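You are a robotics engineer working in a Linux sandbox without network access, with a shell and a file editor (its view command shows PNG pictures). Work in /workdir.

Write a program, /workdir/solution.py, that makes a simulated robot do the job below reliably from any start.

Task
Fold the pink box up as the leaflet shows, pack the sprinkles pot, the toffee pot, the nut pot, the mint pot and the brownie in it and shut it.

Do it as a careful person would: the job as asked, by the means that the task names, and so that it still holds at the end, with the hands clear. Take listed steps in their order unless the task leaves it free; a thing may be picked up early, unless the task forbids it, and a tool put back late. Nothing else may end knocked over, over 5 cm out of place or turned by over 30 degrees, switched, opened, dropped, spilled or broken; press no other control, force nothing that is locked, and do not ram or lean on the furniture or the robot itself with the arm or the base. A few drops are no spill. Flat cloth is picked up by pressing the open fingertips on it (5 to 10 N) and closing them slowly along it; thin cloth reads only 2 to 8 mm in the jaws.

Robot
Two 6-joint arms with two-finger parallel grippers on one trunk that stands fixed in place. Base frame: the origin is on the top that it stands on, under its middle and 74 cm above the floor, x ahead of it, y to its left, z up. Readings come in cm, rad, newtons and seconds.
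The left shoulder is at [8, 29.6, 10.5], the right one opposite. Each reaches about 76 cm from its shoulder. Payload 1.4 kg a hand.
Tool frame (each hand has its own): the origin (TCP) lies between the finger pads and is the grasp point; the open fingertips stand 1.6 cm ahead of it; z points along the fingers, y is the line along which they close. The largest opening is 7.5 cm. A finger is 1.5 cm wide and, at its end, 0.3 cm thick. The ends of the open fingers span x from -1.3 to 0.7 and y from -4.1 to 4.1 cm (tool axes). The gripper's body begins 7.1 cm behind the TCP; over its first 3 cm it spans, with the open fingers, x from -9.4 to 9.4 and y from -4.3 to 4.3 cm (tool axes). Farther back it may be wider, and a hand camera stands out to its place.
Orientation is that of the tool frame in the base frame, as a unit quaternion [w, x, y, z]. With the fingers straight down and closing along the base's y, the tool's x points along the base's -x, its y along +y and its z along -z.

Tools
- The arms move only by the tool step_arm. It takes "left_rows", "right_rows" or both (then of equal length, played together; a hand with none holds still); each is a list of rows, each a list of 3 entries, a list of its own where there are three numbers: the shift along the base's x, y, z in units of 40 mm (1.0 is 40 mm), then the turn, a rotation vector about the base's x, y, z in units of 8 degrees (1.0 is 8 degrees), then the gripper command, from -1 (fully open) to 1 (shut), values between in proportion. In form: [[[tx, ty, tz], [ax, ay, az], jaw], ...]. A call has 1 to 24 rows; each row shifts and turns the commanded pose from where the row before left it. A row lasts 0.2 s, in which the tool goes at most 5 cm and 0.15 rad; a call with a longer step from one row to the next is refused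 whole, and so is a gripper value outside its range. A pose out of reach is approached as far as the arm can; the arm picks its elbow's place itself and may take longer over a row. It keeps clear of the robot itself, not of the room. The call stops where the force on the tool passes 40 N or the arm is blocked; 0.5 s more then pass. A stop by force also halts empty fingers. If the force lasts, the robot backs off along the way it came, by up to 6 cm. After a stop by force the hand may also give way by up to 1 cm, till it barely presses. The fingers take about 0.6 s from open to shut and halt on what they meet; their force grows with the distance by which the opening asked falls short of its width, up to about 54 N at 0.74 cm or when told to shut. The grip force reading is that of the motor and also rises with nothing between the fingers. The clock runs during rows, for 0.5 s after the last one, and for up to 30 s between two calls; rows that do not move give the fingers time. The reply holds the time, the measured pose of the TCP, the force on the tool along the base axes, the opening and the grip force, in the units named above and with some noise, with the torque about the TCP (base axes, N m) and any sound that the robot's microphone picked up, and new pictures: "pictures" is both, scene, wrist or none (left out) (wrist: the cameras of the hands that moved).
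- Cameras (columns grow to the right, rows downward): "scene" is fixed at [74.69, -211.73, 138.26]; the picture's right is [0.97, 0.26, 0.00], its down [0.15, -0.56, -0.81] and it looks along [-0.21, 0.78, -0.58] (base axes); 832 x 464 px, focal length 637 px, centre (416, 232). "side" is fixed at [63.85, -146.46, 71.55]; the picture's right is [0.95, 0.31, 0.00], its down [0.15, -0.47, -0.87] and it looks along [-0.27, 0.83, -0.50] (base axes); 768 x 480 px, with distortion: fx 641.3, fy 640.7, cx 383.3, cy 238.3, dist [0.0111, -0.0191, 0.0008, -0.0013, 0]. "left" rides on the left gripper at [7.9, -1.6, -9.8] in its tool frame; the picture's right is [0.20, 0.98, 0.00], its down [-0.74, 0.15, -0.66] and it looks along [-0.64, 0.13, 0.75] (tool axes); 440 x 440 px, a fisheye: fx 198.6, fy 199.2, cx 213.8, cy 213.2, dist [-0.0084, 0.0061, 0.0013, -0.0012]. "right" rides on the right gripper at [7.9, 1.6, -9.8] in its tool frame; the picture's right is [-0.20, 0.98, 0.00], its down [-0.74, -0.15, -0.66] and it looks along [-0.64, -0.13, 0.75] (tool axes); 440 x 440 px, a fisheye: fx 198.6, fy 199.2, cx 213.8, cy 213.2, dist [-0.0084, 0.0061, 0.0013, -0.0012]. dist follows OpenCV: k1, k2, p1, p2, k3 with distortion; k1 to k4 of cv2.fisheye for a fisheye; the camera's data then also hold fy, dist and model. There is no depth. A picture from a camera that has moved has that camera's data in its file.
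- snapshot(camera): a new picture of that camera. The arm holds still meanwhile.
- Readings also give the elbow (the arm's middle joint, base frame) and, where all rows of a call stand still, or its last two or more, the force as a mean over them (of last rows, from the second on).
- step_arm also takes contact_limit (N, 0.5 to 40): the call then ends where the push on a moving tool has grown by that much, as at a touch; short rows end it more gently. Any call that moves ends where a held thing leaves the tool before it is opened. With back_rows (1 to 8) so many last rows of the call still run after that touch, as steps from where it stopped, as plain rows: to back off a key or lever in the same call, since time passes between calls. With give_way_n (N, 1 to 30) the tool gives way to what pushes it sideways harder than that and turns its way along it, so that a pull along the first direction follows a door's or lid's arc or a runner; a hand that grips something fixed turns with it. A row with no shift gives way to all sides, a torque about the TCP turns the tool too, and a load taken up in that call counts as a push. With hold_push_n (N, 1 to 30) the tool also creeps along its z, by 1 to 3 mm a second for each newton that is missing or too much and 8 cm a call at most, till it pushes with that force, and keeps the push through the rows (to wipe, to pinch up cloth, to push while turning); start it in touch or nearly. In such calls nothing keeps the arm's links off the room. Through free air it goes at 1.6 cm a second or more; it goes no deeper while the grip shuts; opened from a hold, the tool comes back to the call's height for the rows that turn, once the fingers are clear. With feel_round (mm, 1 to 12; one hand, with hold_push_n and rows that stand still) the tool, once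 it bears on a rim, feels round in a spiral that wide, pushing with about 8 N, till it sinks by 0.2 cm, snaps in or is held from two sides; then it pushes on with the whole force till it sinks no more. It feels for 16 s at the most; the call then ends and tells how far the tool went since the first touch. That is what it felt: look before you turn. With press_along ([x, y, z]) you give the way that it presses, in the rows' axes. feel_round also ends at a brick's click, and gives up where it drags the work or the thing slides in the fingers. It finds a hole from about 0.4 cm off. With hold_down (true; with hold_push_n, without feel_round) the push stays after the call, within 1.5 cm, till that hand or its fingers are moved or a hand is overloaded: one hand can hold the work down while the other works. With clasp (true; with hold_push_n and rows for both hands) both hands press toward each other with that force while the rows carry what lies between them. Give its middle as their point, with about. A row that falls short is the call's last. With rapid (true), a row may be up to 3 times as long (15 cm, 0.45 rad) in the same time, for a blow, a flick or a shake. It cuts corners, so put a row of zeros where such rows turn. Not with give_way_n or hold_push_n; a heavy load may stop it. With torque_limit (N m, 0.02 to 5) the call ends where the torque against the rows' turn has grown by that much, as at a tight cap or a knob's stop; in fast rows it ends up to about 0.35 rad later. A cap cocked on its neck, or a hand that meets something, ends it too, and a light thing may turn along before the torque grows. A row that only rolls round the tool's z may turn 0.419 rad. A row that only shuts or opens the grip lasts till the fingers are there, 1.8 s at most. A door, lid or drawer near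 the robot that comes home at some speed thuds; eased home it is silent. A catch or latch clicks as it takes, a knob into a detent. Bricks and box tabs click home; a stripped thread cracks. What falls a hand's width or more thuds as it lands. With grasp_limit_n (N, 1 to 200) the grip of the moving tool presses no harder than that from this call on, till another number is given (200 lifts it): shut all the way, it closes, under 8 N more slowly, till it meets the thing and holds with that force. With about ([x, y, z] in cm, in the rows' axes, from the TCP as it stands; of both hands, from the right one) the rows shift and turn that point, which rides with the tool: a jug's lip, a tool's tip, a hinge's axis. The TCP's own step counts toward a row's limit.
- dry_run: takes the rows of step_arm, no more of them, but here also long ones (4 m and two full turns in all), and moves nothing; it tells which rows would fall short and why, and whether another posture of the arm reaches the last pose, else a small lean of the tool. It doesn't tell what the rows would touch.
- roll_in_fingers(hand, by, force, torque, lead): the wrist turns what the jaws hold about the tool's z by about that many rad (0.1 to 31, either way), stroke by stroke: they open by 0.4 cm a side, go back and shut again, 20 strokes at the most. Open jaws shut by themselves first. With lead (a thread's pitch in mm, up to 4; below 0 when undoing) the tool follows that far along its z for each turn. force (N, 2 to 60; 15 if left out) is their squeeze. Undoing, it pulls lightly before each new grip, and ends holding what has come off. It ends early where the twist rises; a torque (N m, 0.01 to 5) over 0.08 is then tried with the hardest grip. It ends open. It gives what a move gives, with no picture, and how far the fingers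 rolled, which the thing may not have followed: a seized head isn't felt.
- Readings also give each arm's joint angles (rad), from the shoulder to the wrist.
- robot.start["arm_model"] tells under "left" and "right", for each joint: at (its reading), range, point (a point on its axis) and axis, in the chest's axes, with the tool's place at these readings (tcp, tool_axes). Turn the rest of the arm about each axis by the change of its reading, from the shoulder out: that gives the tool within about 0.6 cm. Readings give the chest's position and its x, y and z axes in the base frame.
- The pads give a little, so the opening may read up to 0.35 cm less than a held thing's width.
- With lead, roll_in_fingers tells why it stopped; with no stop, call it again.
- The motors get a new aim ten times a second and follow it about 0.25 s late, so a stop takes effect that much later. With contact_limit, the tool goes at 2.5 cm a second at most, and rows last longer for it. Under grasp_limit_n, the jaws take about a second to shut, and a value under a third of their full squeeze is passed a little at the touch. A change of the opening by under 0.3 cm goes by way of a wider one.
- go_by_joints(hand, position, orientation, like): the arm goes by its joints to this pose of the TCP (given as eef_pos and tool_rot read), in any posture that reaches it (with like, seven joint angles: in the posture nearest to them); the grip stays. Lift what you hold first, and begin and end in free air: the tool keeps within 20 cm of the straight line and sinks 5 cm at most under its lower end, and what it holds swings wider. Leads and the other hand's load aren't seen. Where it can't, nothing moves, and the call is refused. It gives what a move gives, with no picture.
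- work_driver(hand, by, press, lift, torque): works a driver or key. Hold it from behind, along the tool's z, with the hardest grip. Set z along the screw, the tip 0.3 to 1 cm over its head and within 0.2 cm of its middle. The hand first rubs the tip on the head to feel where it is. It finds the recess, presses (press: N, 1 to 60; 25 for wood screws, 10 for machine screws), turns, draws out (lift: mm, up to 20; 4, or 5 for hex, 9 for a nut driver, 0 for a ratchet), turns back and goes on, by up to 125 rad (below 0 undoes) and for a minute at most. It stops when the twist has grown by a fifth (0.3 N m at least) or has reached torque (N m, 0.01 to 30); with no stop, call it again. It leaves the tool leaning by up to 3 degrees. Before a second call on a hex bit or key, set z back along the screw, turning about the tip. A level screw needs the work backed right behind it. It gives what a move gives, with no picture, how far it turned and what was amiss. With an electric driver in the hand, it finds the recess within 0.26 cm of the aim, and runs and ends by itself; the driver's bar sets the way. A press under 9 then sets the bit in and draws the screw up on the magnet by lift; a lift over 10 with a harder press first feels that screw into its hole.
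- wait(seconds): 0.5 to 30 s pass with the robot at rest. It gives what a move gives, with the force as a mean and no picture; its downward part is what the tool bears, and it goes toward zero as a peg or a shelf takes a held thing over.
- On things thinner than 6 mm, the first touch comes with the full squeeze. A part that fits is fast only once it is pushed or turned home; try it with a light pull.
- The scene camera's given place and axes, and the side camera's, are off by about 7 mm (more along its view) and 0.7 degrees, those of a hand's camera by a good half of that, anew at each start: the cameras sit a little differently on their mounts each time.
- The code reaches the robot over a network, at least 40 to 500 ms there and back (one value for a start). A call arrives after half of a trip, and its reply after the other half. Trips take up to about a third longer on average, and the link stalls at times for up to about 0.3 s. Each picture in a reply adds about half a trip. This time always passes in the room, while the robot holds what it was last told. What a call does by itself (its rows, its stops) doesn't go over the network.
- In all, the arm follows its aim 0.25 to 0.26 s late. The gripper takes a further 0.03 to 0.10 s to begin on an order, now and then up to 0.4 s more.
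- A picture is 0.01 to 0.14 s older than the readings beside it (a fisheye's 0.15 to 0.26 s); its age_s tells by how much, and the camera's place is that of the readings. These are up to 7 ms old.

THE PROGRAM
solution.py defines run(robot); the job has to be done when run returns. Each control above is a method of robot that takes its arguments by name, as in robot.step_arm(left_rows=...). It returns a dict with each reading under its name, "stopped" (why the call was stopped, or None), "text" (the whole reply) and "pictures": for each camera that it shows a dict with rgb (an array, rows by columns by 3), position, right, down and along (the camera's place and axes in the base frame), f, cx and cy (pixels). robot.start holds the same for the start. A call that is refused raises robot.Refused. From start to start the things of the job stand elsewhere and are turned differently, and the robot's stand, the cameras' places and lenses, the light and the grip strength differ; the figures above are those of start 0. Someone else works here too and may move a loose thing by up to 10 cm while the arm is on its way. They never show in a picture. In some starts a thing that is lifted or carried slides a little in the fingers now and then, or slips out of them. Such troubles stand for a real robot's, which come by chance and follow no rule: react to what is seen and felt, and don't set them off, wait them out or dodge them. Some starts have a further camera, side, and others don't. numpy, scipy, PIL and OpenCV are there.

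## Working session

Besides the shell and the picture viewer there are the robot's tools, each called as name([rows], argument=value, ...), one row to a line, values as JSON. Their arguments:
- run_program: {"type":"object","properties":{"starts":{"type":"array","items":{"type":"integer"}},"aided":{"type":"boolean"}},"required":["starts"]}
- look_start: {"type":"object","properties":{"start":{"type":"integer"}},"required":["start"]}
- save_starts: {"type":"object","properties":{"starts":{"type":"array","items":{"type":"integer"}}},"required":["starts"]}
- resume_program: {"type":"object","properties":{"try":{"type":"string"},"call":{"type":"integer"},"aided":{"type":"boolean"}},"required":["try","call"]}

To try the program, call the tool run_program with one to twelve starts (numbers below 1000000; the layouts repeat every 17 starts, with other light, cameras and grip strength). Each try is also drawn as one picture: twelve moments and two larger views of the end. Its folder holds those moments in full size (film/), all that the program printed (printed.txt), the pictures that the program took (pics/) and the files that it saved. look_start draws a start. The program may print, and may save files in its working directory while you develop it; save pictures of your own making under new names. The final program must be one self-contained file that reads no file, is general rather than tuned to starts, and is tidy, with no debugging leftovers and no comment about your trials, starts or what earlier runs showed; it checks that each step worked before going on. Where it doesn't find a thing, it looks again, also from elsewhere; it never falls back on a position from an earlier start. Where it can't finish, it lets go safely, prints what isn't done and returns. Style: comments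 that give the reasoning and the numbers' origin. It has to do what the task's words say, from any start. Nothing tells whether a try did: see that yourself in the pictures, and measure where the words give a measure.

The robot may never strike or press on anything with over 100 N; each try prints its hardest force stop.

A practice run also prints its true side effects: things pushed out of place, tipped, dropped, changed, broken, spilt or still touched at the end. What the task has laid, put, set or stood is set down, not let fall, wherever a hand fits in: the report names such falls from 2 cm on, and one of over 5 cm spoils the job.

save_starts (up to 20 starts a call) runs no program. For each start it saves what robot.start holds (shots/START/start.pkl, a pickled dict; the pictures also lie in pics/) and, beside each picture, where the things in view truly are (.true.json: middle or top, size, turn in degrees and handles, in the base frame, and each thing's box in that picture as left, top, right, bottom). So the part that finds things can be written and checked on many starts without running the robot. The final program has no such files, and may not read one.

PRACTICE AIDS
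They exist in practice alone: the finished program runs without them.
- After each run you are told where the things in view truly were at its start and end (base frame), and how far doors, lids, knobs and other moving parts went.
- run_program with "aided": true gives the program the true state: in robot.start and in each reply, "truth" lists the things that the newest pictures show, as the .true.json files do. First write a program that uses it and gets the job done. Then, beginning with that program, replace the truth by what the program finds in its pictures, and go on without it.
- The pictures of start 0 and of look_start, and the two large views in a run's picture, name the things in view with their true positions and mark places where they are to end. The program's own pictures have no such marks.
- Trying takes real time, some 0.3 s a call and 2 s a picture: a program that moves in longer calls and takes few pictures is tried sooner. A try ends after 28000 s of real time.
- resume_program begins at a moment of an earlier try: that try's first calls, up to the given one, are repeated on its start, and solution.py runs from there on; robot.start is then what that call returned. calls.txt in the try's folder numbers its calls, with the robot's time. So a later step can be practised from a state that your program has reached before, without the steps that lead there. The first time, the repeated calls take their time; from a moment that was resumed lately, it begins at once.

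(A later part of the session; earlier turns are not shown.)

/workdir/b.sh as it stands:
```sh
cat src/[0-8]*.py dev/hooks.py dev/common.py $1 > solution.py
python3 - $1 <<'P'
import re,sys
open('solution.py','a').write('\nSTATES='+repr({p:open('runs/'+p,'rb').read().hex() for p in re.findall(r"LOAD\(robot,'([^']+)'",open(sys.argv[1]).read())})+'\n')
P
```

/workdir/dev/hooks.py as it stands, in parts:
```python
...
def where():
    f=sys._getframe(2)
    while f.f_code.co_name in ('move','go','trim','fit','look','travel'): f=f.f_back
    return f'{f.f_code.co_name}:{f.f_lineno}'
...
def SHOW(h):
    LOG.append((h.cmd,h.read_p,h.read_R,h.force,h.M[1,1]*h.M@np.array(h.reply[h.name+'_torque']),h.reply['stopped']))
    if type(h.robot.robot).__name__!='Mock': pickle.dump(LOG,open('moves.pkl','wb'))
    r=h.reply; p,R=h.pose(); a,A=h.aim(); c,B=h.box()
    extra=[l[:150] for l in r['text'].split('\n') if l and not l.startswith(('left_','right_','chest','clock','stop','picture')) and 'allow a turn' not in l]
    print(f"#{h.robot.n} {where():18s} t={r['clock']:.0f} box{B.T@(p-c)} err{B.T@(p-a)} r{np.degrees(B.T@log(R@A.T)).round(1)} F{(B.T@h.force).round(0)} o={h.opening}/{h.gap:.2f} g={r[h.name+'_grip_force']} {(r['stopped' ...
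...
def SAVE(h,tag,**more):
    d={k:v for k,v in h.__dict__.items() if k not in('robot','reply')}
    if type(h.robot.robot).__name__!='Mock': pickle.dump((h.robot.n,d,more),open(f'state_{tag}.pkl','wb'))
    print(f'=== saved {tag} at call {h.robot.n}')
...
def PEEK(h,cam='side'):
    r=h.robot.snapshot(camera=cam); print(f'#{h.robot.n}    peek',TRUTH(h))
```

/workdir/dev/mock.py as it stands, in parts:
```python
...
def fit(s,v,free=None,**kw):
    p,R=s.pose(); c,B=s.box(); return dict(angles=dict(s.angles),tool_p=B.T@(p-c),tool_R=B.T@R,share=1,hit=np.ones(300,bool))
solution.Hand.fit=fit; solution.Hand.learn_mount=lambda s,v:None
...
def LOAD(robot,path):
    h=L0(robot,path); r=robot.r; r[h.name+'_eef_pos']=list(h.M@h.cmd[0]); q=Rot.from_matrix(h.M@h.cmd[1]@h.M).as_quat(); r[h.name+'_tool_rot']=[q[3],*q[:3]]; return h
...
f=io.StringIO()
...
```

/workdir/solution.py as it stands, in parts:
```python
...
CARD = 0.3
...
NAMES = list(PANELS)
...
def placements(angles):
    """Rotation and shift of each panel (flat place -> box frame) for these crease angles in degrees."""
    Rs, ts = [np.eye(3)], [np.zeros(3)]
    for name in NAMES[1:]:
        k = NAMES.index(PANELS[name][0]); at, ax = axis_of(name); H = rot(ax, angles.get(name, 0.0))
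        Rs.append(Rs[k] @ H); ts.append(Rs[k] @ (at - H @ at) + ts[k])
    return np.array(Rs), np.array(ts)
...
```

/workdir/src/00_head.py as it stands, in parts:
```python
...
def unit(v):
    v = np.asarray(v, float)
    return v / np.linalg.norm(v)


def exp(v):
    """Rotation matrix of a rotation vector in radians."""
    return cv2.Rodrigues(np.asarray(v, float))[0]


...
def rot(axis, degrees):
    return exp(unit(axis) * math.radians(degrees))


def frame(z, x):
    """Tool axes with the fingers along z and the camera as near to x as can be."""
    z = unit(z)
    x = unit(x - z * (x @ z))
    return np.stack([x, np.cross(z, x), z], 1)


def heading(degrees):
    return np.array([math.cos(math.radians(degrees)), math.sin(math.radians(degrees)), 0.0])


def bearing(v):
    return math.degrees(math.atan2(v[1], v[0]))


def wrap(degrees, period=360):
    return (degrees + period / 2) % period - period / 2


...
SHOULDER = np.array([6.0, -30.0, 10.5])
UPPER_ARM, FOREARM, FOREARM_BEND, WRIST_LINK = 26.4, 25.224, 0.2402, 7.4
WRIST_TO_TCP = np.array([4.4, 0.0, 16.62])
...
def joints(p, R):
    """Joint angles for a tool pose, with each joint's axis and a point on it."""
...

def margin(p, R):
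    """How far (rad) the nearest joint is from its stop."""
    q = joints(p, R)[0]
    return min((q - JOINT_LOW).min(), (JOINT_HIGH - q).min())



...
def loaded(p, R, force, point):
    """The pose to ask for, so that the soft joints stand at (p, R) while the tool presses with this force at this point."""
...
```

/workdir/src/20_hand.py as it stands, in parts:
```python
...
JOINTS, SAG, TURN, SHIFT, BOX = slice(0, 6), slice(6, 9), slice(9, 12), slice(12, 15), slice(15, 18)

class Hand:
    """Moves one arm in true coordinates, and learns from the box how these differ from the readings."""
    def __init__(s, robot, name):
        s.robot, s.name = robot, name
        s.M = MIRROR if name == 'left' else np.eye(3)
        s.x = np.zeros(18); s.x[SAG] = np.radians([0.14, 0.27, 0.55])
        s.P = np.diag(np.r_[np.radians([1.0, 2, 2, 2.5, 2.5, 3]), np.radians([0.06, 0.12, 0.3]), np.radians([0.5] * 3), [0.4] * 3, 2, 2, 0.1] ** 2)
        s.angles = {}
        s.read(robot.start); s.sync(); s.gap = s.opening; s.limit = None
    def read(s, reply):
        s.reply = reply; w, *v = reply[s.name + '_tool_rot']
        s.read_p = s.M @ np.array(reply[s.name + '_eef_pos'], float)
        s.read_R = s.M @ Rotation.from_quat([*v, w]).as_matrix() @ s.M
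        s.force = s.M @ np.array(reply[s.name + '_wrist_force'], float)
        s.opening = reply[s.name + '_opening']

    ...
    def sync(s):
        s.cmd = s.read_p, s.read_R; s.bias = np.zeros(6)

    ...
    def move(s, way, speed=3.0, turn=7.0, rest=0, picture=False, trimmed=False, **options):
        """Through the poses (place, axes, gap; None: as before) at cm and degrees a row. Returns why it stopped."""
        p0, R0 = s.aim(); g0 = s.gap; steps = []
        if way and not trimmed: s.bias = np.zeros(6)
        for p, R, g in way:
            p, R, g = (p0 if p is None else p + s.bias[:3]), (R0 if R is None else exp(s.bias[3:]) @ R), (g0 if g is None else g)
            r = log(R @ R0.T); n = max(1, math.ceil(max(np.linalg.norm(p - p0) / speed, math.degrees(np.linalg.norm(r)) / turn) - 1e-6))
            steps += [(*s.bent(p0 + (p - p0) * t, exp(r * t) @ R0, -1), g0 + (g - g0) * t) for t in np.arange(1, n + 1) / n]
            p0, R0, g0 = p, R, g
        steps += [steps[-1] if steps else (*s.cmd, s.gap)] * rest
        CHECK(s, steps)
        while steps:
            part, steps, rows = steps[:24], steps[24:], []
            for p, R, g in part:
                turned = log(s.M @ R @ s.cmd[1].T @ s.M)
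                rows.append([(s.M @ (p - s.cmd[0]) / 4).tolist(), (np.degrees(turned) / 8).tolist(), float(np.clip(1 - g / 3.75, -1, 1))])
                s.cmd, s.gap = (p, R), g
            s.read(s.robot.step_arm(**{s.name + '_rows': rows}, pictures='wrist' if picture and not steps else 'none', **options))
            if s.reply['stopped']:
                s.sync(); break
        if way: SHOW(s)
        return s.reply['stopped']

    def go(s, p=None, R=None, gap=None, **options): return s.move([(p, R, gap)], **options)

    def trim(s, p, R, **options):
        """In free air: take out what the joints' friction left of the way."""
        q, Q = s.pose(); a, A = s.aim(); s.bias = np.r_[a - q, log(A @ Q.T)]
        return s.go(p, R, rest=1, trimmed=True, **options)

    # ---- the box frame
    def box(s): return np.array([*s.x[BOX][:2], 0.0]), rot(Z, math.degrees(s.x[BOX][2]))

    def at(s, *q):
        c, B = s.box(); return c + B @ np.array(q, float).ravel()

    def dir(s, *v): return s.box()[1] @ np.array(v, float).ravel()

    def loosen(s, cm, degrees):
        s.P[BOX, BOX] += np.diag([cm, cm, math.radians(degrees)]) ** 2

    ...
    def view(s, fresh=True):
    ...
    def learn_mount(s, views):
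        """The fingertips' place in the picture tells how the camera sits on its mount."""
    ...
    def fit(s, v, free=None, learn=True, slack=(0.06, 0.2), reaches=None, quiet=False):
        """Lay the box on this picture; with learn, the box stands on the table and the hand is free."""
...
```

View /tmp/lay.png

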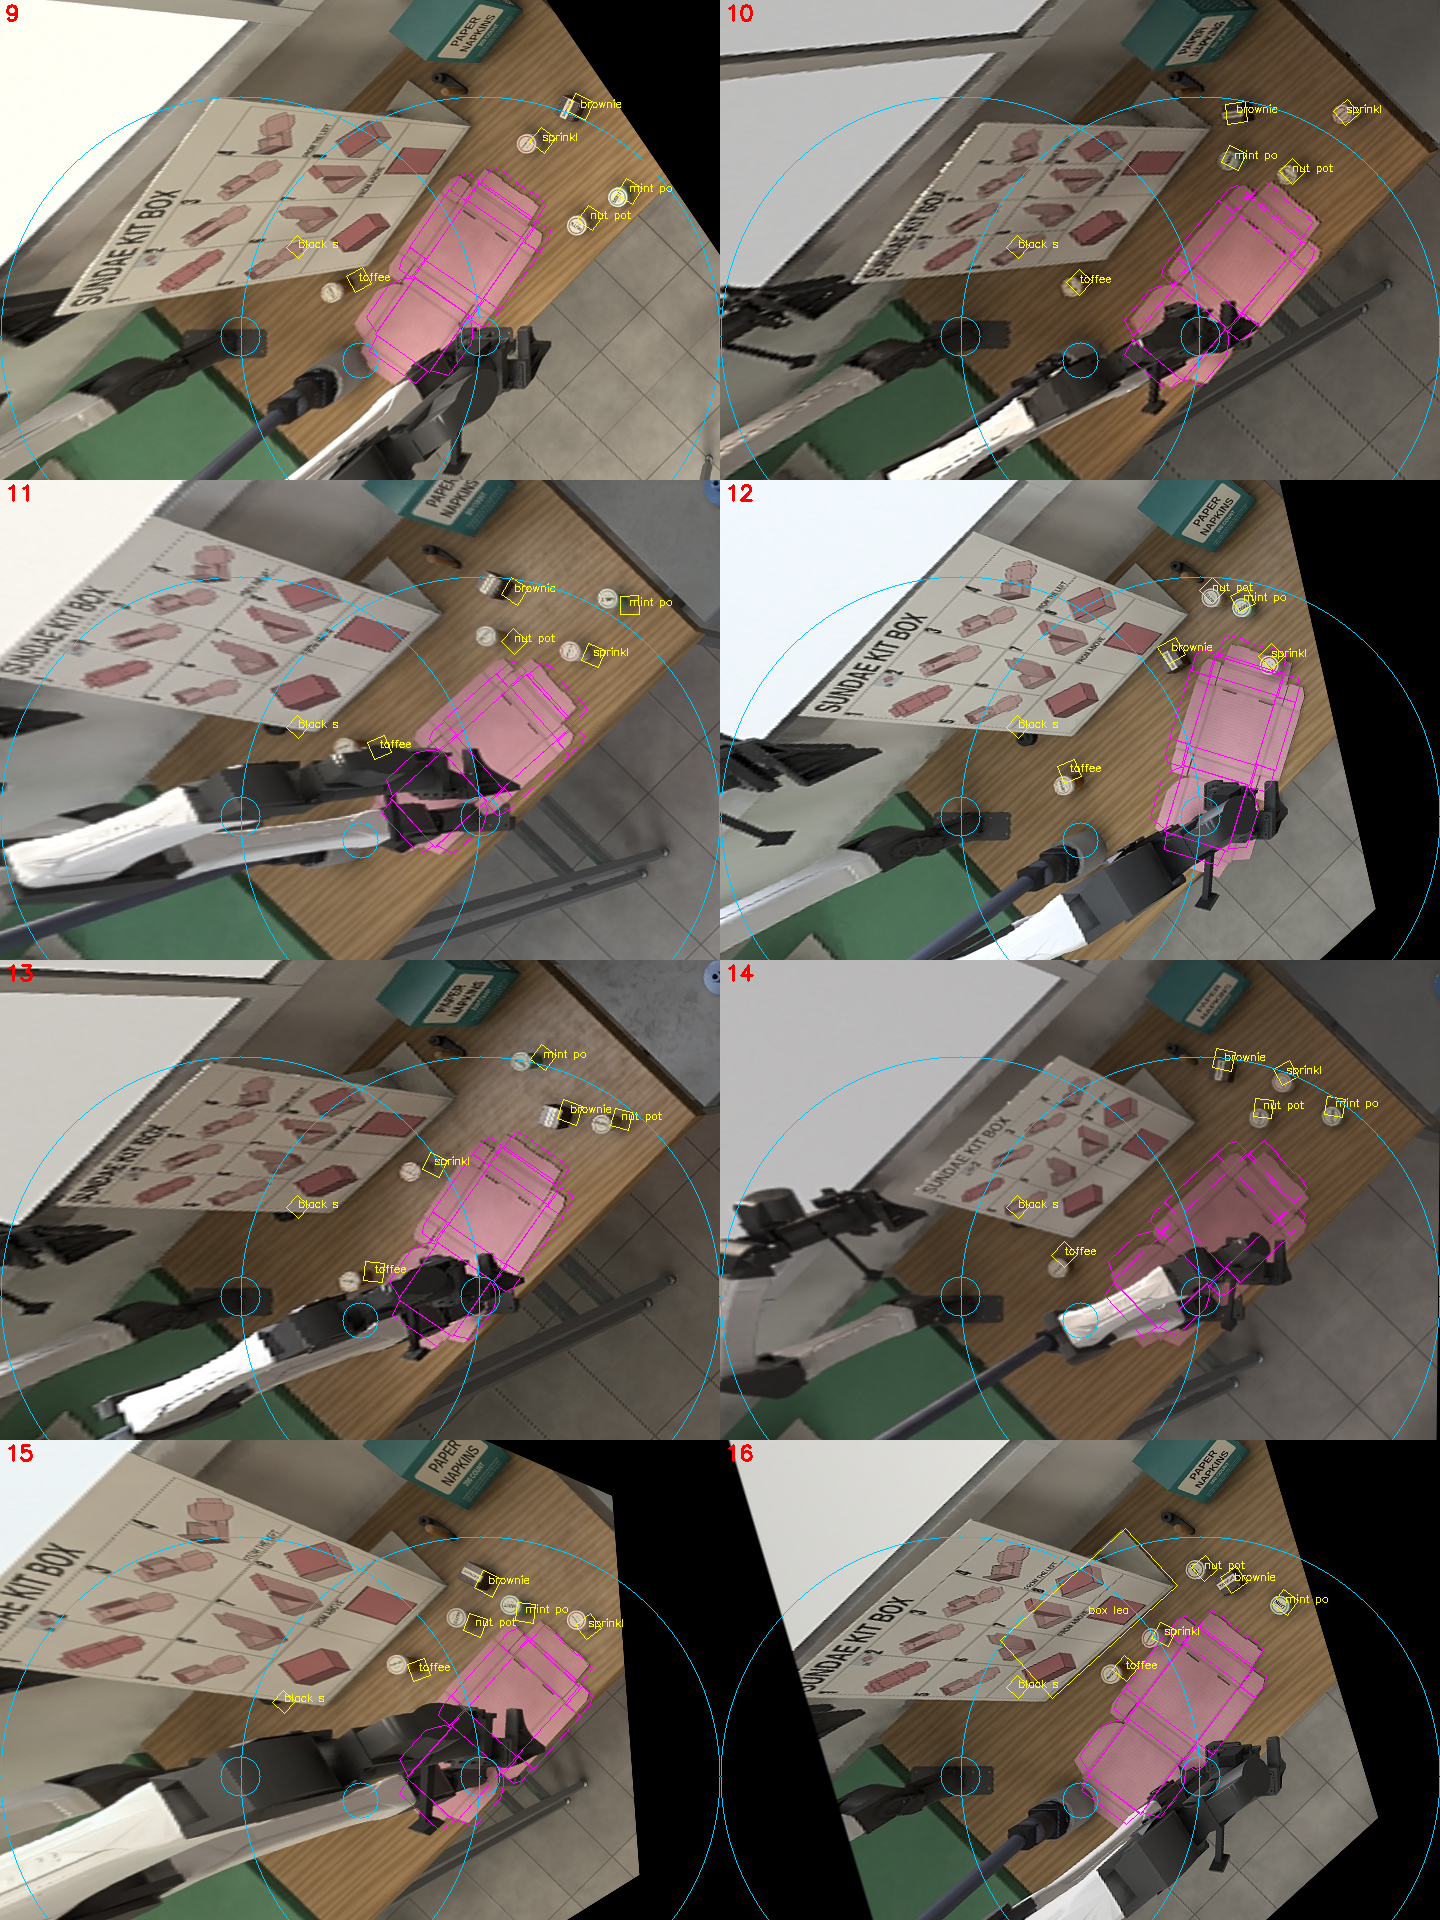

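```bash
cd /workdir
python3 - <<'E'
s=open('/workdir/src/00_head.py').read()
s=s.replace('''def margin(p, R):''','''def forward(q):
    """The tool pose for these joint angles."""
    out, side = heading(math.degrees(q[0])), heading(math.degrees(q[0]) + 90)
    def along(angle): return math.sin(angle) * out + math.cos(angle) * Z
    pitch = q[1] + q[2] + q[3]
    wrist = SHOULDER + 2 * out + UPPER_ARM * along(q[1]) + FOREARM * along(q[1] + q[2] - FOREARM_BEND) + WRIST_LINK * along(pitch)
    z = math.sin(q[4]) * along(pitch) + math.cos(q[4]) * side
    R = exp(q[5] * z) @ frame(z, along(pitch + math.pi / 2))
    return wrist + R @ WRIST_TO_TCP, R


def outward(p):
    """The level direction from the shoulder to this point."""
    return unit((p - SHOULDER) * [1, 1, 0])


def margin(p, R):''')
open('/workdir/src/00_head.py','w').write(s)

s=open('/workdir/src/20_hand.py').read()
s=s.replace('''            if s.reply['stopped']:
                s.sync(); break
        if way: SHOW(s)
        return s.reply['stopped']''','''            why = s.reply['stopped'] or ('out of reach' if 'out of reach' in s.reply['text'] else None)
            if why:
                s.sync(); break
        if way: SHOW(s)
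        return why''')
s=s.replace('''    # ---- the box frame
''','''    def settle(s, p, R, gap=None, within=0.13, **options):
        why = s.go(p, R, gap, **options)
        for _ in range(3):
            if why or np.linalg.norm(s.pose()[0] - p) < within: break
            why = s.trim(p, R)
        return why

    def travel(s, p, R, gap=None, over=9.0, **options):
        """Up, across by the joints (which keeps them off their stops), and down to this pose."""
        a, b = hover(*s.pose(), over), hover(p, R, over)
        qa, qb = joints(*a)[0], joints(*b)[0]
        n = max(1, math.ceil(np.abs(qb - qa).max() / 0.12))
        across = [hover(*forward(qa + (qb - qa) * t), over) for t in np.arange(1, n + 1) / n]
        return s.move([(*a, None)] + [(*q, gap) for q in across] + [(p, R, gap)], **{'speed': 4.0, 'turn': 8.0, **options})

    # ---- the box frame
''')
s=s.replace('''class Hand:''','''# The hand's outermost points in tool axes: open fingertips, body, camera.
HULL = np.array([(x, y, z) for y in (-4.3, 4.3) for x, z in ((0, 1.7), (-9.4, -7.1), (2, -7.1))] + [(10, y, -9) for y in (-1, 4)])


def lowest(p, R):
    return p[2] + (HULL @ R[2]).min()


def hover(p, R, over):
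    """This pose raised till the hand is so high over the table; tilted outward where the wrist's stop calls for it."""
    for tilt in range(0, 50, 4):
        Q = rot(np.cross(outward(p), Z), tilt) @ R
        q = p + Z * max(0, over - lowest(p, Q))
        if margin(q, Q) > 0.05: return q, Q
    return p + Z * max(0, over - lowest(p, R)), R


class Hand:''')
s=s.replace('''    def loosen(s''','''    def on(s, panel, p, R, box=None, **angles):
        """Where a pose given on the flat blank gets to with this panel, for the box's present or given place."""
        Rs, ts = placements({**s.angles, **angles}); k = NAMES.index(panel); c, B = box or s.box()
        return c + B @ (Rs[k] @ np.array(p, float) + ts[k]), B @ Rs[k] @ R

    def put(s, box):
        s.x[BOX] = *box[0][:2], math.radians(bearing(box[1][:, 0]))

    def loosen(s''')
open('/workdir/src/20_hand.py','w').write(s)
E
cat > src/30_fold.py <<'E'

# ---------------------------------------------------------------- looking at the box
def place(s, n, yaw):
    """A place for the box: s along the table's edge, n away from it, from the robot's middle."""
    return np.array([s + n, n - s, 0]) / math.sqrt(2), rot(Z, yaw)


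def between(a, b, n=6):
    turn = wrap(bearing(b[1][:, 0]) - bearing(a[1][:, 0]))
    return [(a[0] + (b[0] - a[0]) * t, rot(Z, turn * t) @ a[1]) for t in np.arange(1, n + 1) / n]


def upright(p, tilt=0.0, roll=0.0):
    """Fingers down and tilted outward, camera toward the shoulder."""
    return rot(np.cross(outward(p), Z), tilt) @ frame(-Z, -outward(p)) @ rot(Z, roll)


def score(f):
    return -1e9 if f is None else f['hit'].sum() - 0.5 * (~f['hit']).sum()


def look(h, x, y, z=10.0, moved=(1.0, 2.0), over=8.0, **unsure):
    """Look at the box from over this point. unsure: crease -> angles that it may have."""
    p = h.at(x, y, z); h.travel(*hover(p, upright(p, 12), 0), 7.5, over=over, grasp_limit_n=200)
    v = h.view(); h.loosen(*moved)
    for name, guesses in unsure.items(): h.angles[name] = guesses[0]
    for name, guesses in unsure.items():
        tries = []
        for a in guesses:
            h.angles[name] = a; f = h.fit(v, {n: 8 for n in unsure}, learn=False, quiet=True)
            if f: tries.append((score(f), f['angles'][name]))
        h.angles[name] = max(tries)[1]
    return h.fit(v, {n: 8 for n in unsure})


def best(plans):
    """Of several lists of poses, the index of the one that keeps farthest from the joints' stops."""
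    return int(np.argmax([min(0.3, min(margin(*q[:2]) for q in plan)) - 0.002 * i for i, plan in enumerate(plans)]))


# ---------------------------------------------------------------- side walls
REACH = 1.7
WALLS = place(48, -8, 66)


def pinch_ear(h, side):
    """One finger holds the side wall down, the other takes the ear's end and tilts it up."""
    name = 'earF' + 'LR'[side > 0]; angle = h.angles.get(name, 0.0); top = 44 - angle
    o, u = h.at(side * 10.8, -8.8, 0), h.dir(-Y); axis = np.cross(u, Z)
    def pose(cam, pitch, at, z, lean, gap, press=0.0):
        R = rot(axis, lean) @ rot(-u * np.sign(cam @ axis), pitch) @ frame(-Z, cam)
        tip = o + at * u + Z * (z + 0.45 * abs(R[2, 0]) + max(0, 0.3 * math.sin(math.radians(lean))))
        return loaded(tip + gap / 2 * rot(axis, lean) @ u - REACH * R[:, 2], R, -press * Z, tip)
    ways = [(h.dir(c * X), pitch) for pitch in (0, 8, -8, 16, -16) for c in (-side, side)]
    way = ways[best([[pose(*w, -1, 4, -3, 7.4), pose(*w, -1, 0, top, 6)] for w in ways])]
    p, R = pose(*way, -1, 1.3 + 5 * math.sin(math.radians(angle)), -3, 7.45)
    h.travel(p + 1.5 * Z, R, 7.45, over=7); h.settle(p, R)
    h.go(*pose(*way, -1, 0, -3, 7.45), speed=0.5, trimmed=True)
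    h.go(*pose(*way, -1.2, 0, -3, 1 + 5.92 * math.cos(math.radians(angle))), 0, rest=2, grasp_limit_n=11, trimmed=True)
    gap = min(h.opening, 7)
    h.move([(*pose(*way, -1 + 0.6 * t, 0.35, top * t, gap - 0.8 * t, 12), 0) for t in (0.2, 0.4, 0.6, 0.8, 1)], turn=8, trimmed=True)
    p, R = h.pose(); h.go(p - 0.5 * R[:, 2] + 0.3 * Z, R, 7.5, grasp_limit_n=200)
    h.go(p - 3 * R[:, 2] + 3 * Z)
    look(h, side * 6, -9, 9, over=6, **{name: (20, 5, 35)})
    return h.angles[name]


def lift_side(h, side, to=None):
    """Clamp the raised ear across its two edges: it is a lever for the side wall, and a handle for the blank."""
    wall, ear = 'side' + 'LR'[side > 0], 'earF' + 'LR'[side > 0]; to = to or h.box()
    p = (side * 11.33, -8.8 - 3.5 * math.cos(math.radians(h.angles[ear])), 2.2)
    grips = [rot(-X, pitch) @ frame(-Z, Y) for pitch in (8, 14, 2, 20)]
    R = grips[best([[h.on(wall, p, R), h.on(wall, p, R, to, **{wall: 62})] for R in grips])]
    q, Q = h.on(wall, p, R)
    h.travel(q + 3 * Z, Q, 6.5, over=7); h.settle(q + 0.4 * Z, Q, within=0.2)
    h.go(q, Q, trimmed=True); h.go(None, None, 0, rest=2, grasp_limit_n=40, trimmed=True)
    if np.linalg.norm(to[0] - h.box()[0]) > 0.1:
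        h.move([(*h.on(wall, p, R, b), 0) for b in between(h.box(), to)], speed=1.5, turn=4, trimmed=True); h.put(to)
    h.move([(*h.on(wall, p, R, **{wall: a}), 0) for a in (10, 20, 30, 40, 50, 62, 50, 40, 30)], turn=6, trimmed=True)
    h.go(None, None, 6.5, grasp_limit_n=200, trimmed=True)
    q, Q = h.pose(); h.go(q - 5 * Q[:, 2])
    look(h, side * 5, -4, 9, **{wall: (30, 15, 0), ear: (h.angles[ear],)})


def fold_side(h, side):
    """Clamp the half-raised side wall and bend it far past upright, since it springs back by about 55 degrees."""
    wall, ear = 'side' + 'LR'[side > 0], 'earF' + 'LR'[side > 0]
    p = (side * 12.75, -2.5, CARD / 2); sweep = list(range(45, 146, 10))
    grips = [frame(rot(Z, side * pitch) @ (-side * X), Y) for pitch in (15, 22, 30, 38)]
    R = grips[best([[h.on(wall, p, R, **{wall: a}) for a in sweep] for R in grips])]
    # The lower finger goes in just under the wall's edge.
    q, Q = h.on(wall, p, R, **{wall: 45}); normal = h.dir(-side, 0, 1) / math.sqrt(2); gap = 4.0
    edge = h.on(wall, (side * 13.8, p[1], 0), R)[0]
    start = q + normal * ((edge - q) @ normal - 0.5 + gap / 2)
    h.travel(start - 4 * Q[:, 2], Q, gap, over=7); h.settle(start - 3 * Q[:, 2], Q, within=0.2)
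    h.go(start, Q, speed=1.5, trimmed=True); PEEK(h)
    h.move([(start + (q - start) / 2, Q, 2.0), (q, Q, 0)], speed=0.5, rest=2, grasp_limit_n=40, trimmed=True); PEEK(h)
    h.move([(*h.on(wall, p, R, **{wall: a}), 0) for a in sweep], turn=6, trimmed=True); PEEK(h)
    h.move([(*h.on(wall, p, R, **{wall: a}), 0) for a in (130, 115, 100, 85)], turn=7, trimmed=True)
    h.go(None, None, 3, grasp_limit_n=200, trimmed=True)
    q, Q = h.pose(); h.go(q - 5 * Q[:, 2])
    look(h, 0, -2, 11, over=9, **{wall: (83, 65, 45, 25), ear: (8, 20)})
E
cat > dev/common.py <<'E'
def down(h,pitch=0,lean=0,roll=0):
    """fingers down, camera toward the lid; pitch: tips away from the lid; lean: tips toward box +x"""
    return rot(h.dir(0,-1,0),lean)@rot(h.dir(-1,0,0),pitch)@frame(-Z,h.dir(Y))@rot(Z,roll)
def calibrate(h):
    views=[]
    for x,y,z,pi,le,ro in [(0,0,12,5,0,0),(0,-12,8,20,0,0),(6,0,6,10,25,0),(0,-8,7,5,0,70),(-8,-2,5,25,-25,0),(0,-8,6,10,0,-60),(0,4,5,-10,0,0),(0,-4,18,30,0,0)]:
        h.go(h.at(x,y,z),down(h,pi,le,ro),rest=0)
        v=h.view(); views.append(v)
        if len(views)==1: h.learn_mount(views)
        h.fit(v)
    h.learn_mount(views)
E
sed -i "s/('move','go','trim','fit','look','travel')/('move','go','trim','fit','look','travel','settle')/" dev/hooks.py
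cat > dev/e7.py <<'E'
def run(robot):
    h=LOAD(robot,'016_start3/state_cal.pkl')
    for side in (-1,1):
        for k in range(4):
            if pinch_ear(h,side)>15: break
        lift_side(h,side,WALLS if side<0 else None)
    SAVE(h,'a')
    for side in (-1,1): fold_side(h,side)
    SAVE(h,'b')
E
python3 - <<'E'
s=open('/workdir/dev/mock.py').read()
s=s.replace("p,R=s.pose(); c,B=s.box(); return dict(angles=dict(s.angles),tool_p=B.T@(p-c),tool_R=B.T@R,share=1,hit=np.ones(300,bool))",
"p,R=s.pose(); c,B=s.box(); s.first=getattr(s,'first',{})\n    if kw.get('quiet'): [s.first.setdefault(n,s.angles[n]) for n in free]\n    A={**s.angles,**s.first}\n    if not kw.get('quiet'): s.first={}\n    return dict(angles=A,tool_p=B.T@(p-c),tool_R=B.T@R,share=1,hit=np.ones(300,bool))")
open('/workdir/dev/mock.py','w').write(s)
E
sh b.sh dev/e7.py; python3 dev/mock.py 3; python3 -c "
import solution as S,numpy as np
q=np.array([.3,.2,1.5,.9,1.2,.7]); print(S.joints(*S.forward(q))[0])"
```

```text
mock done
[0.3 0.2 1.5 0.9 1.2 0.7]
```

```bash
cd /workdir && wc -l src/*.py dev/*.py
```

```text
  118 src/00_head.py
  224 src/10_vision.py
  184 src/20_hand.py
  102 src/30_fold.py
   24 dev/cam.py
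  181 dev/card.py
   11 dev/common.py
   13 dev/dbg.py
   10 dev/e1.py
   21 dev/e2.py
    6 dev/e3.py
    9 dev/e4.py
   18 dev/e5.py
   17 dev/e6.py
    9 dev/e7.py
   59 dev/hooks.py
   35 dev/kin.py
   21 dev/lay.py
   59 dev/lib0.py
   41 dev/mock.py
   16 dev/mont.py
   17 dev/rect.py
   15 dev/t1.py
   26 dev/t2.py
   12 dev/t3.py
   44 dev/t4.py
   11 dev/t5.py
   12 dev/t6.py
   12 dev/t7.py
   42 dev/vis.py
 1369 total
```

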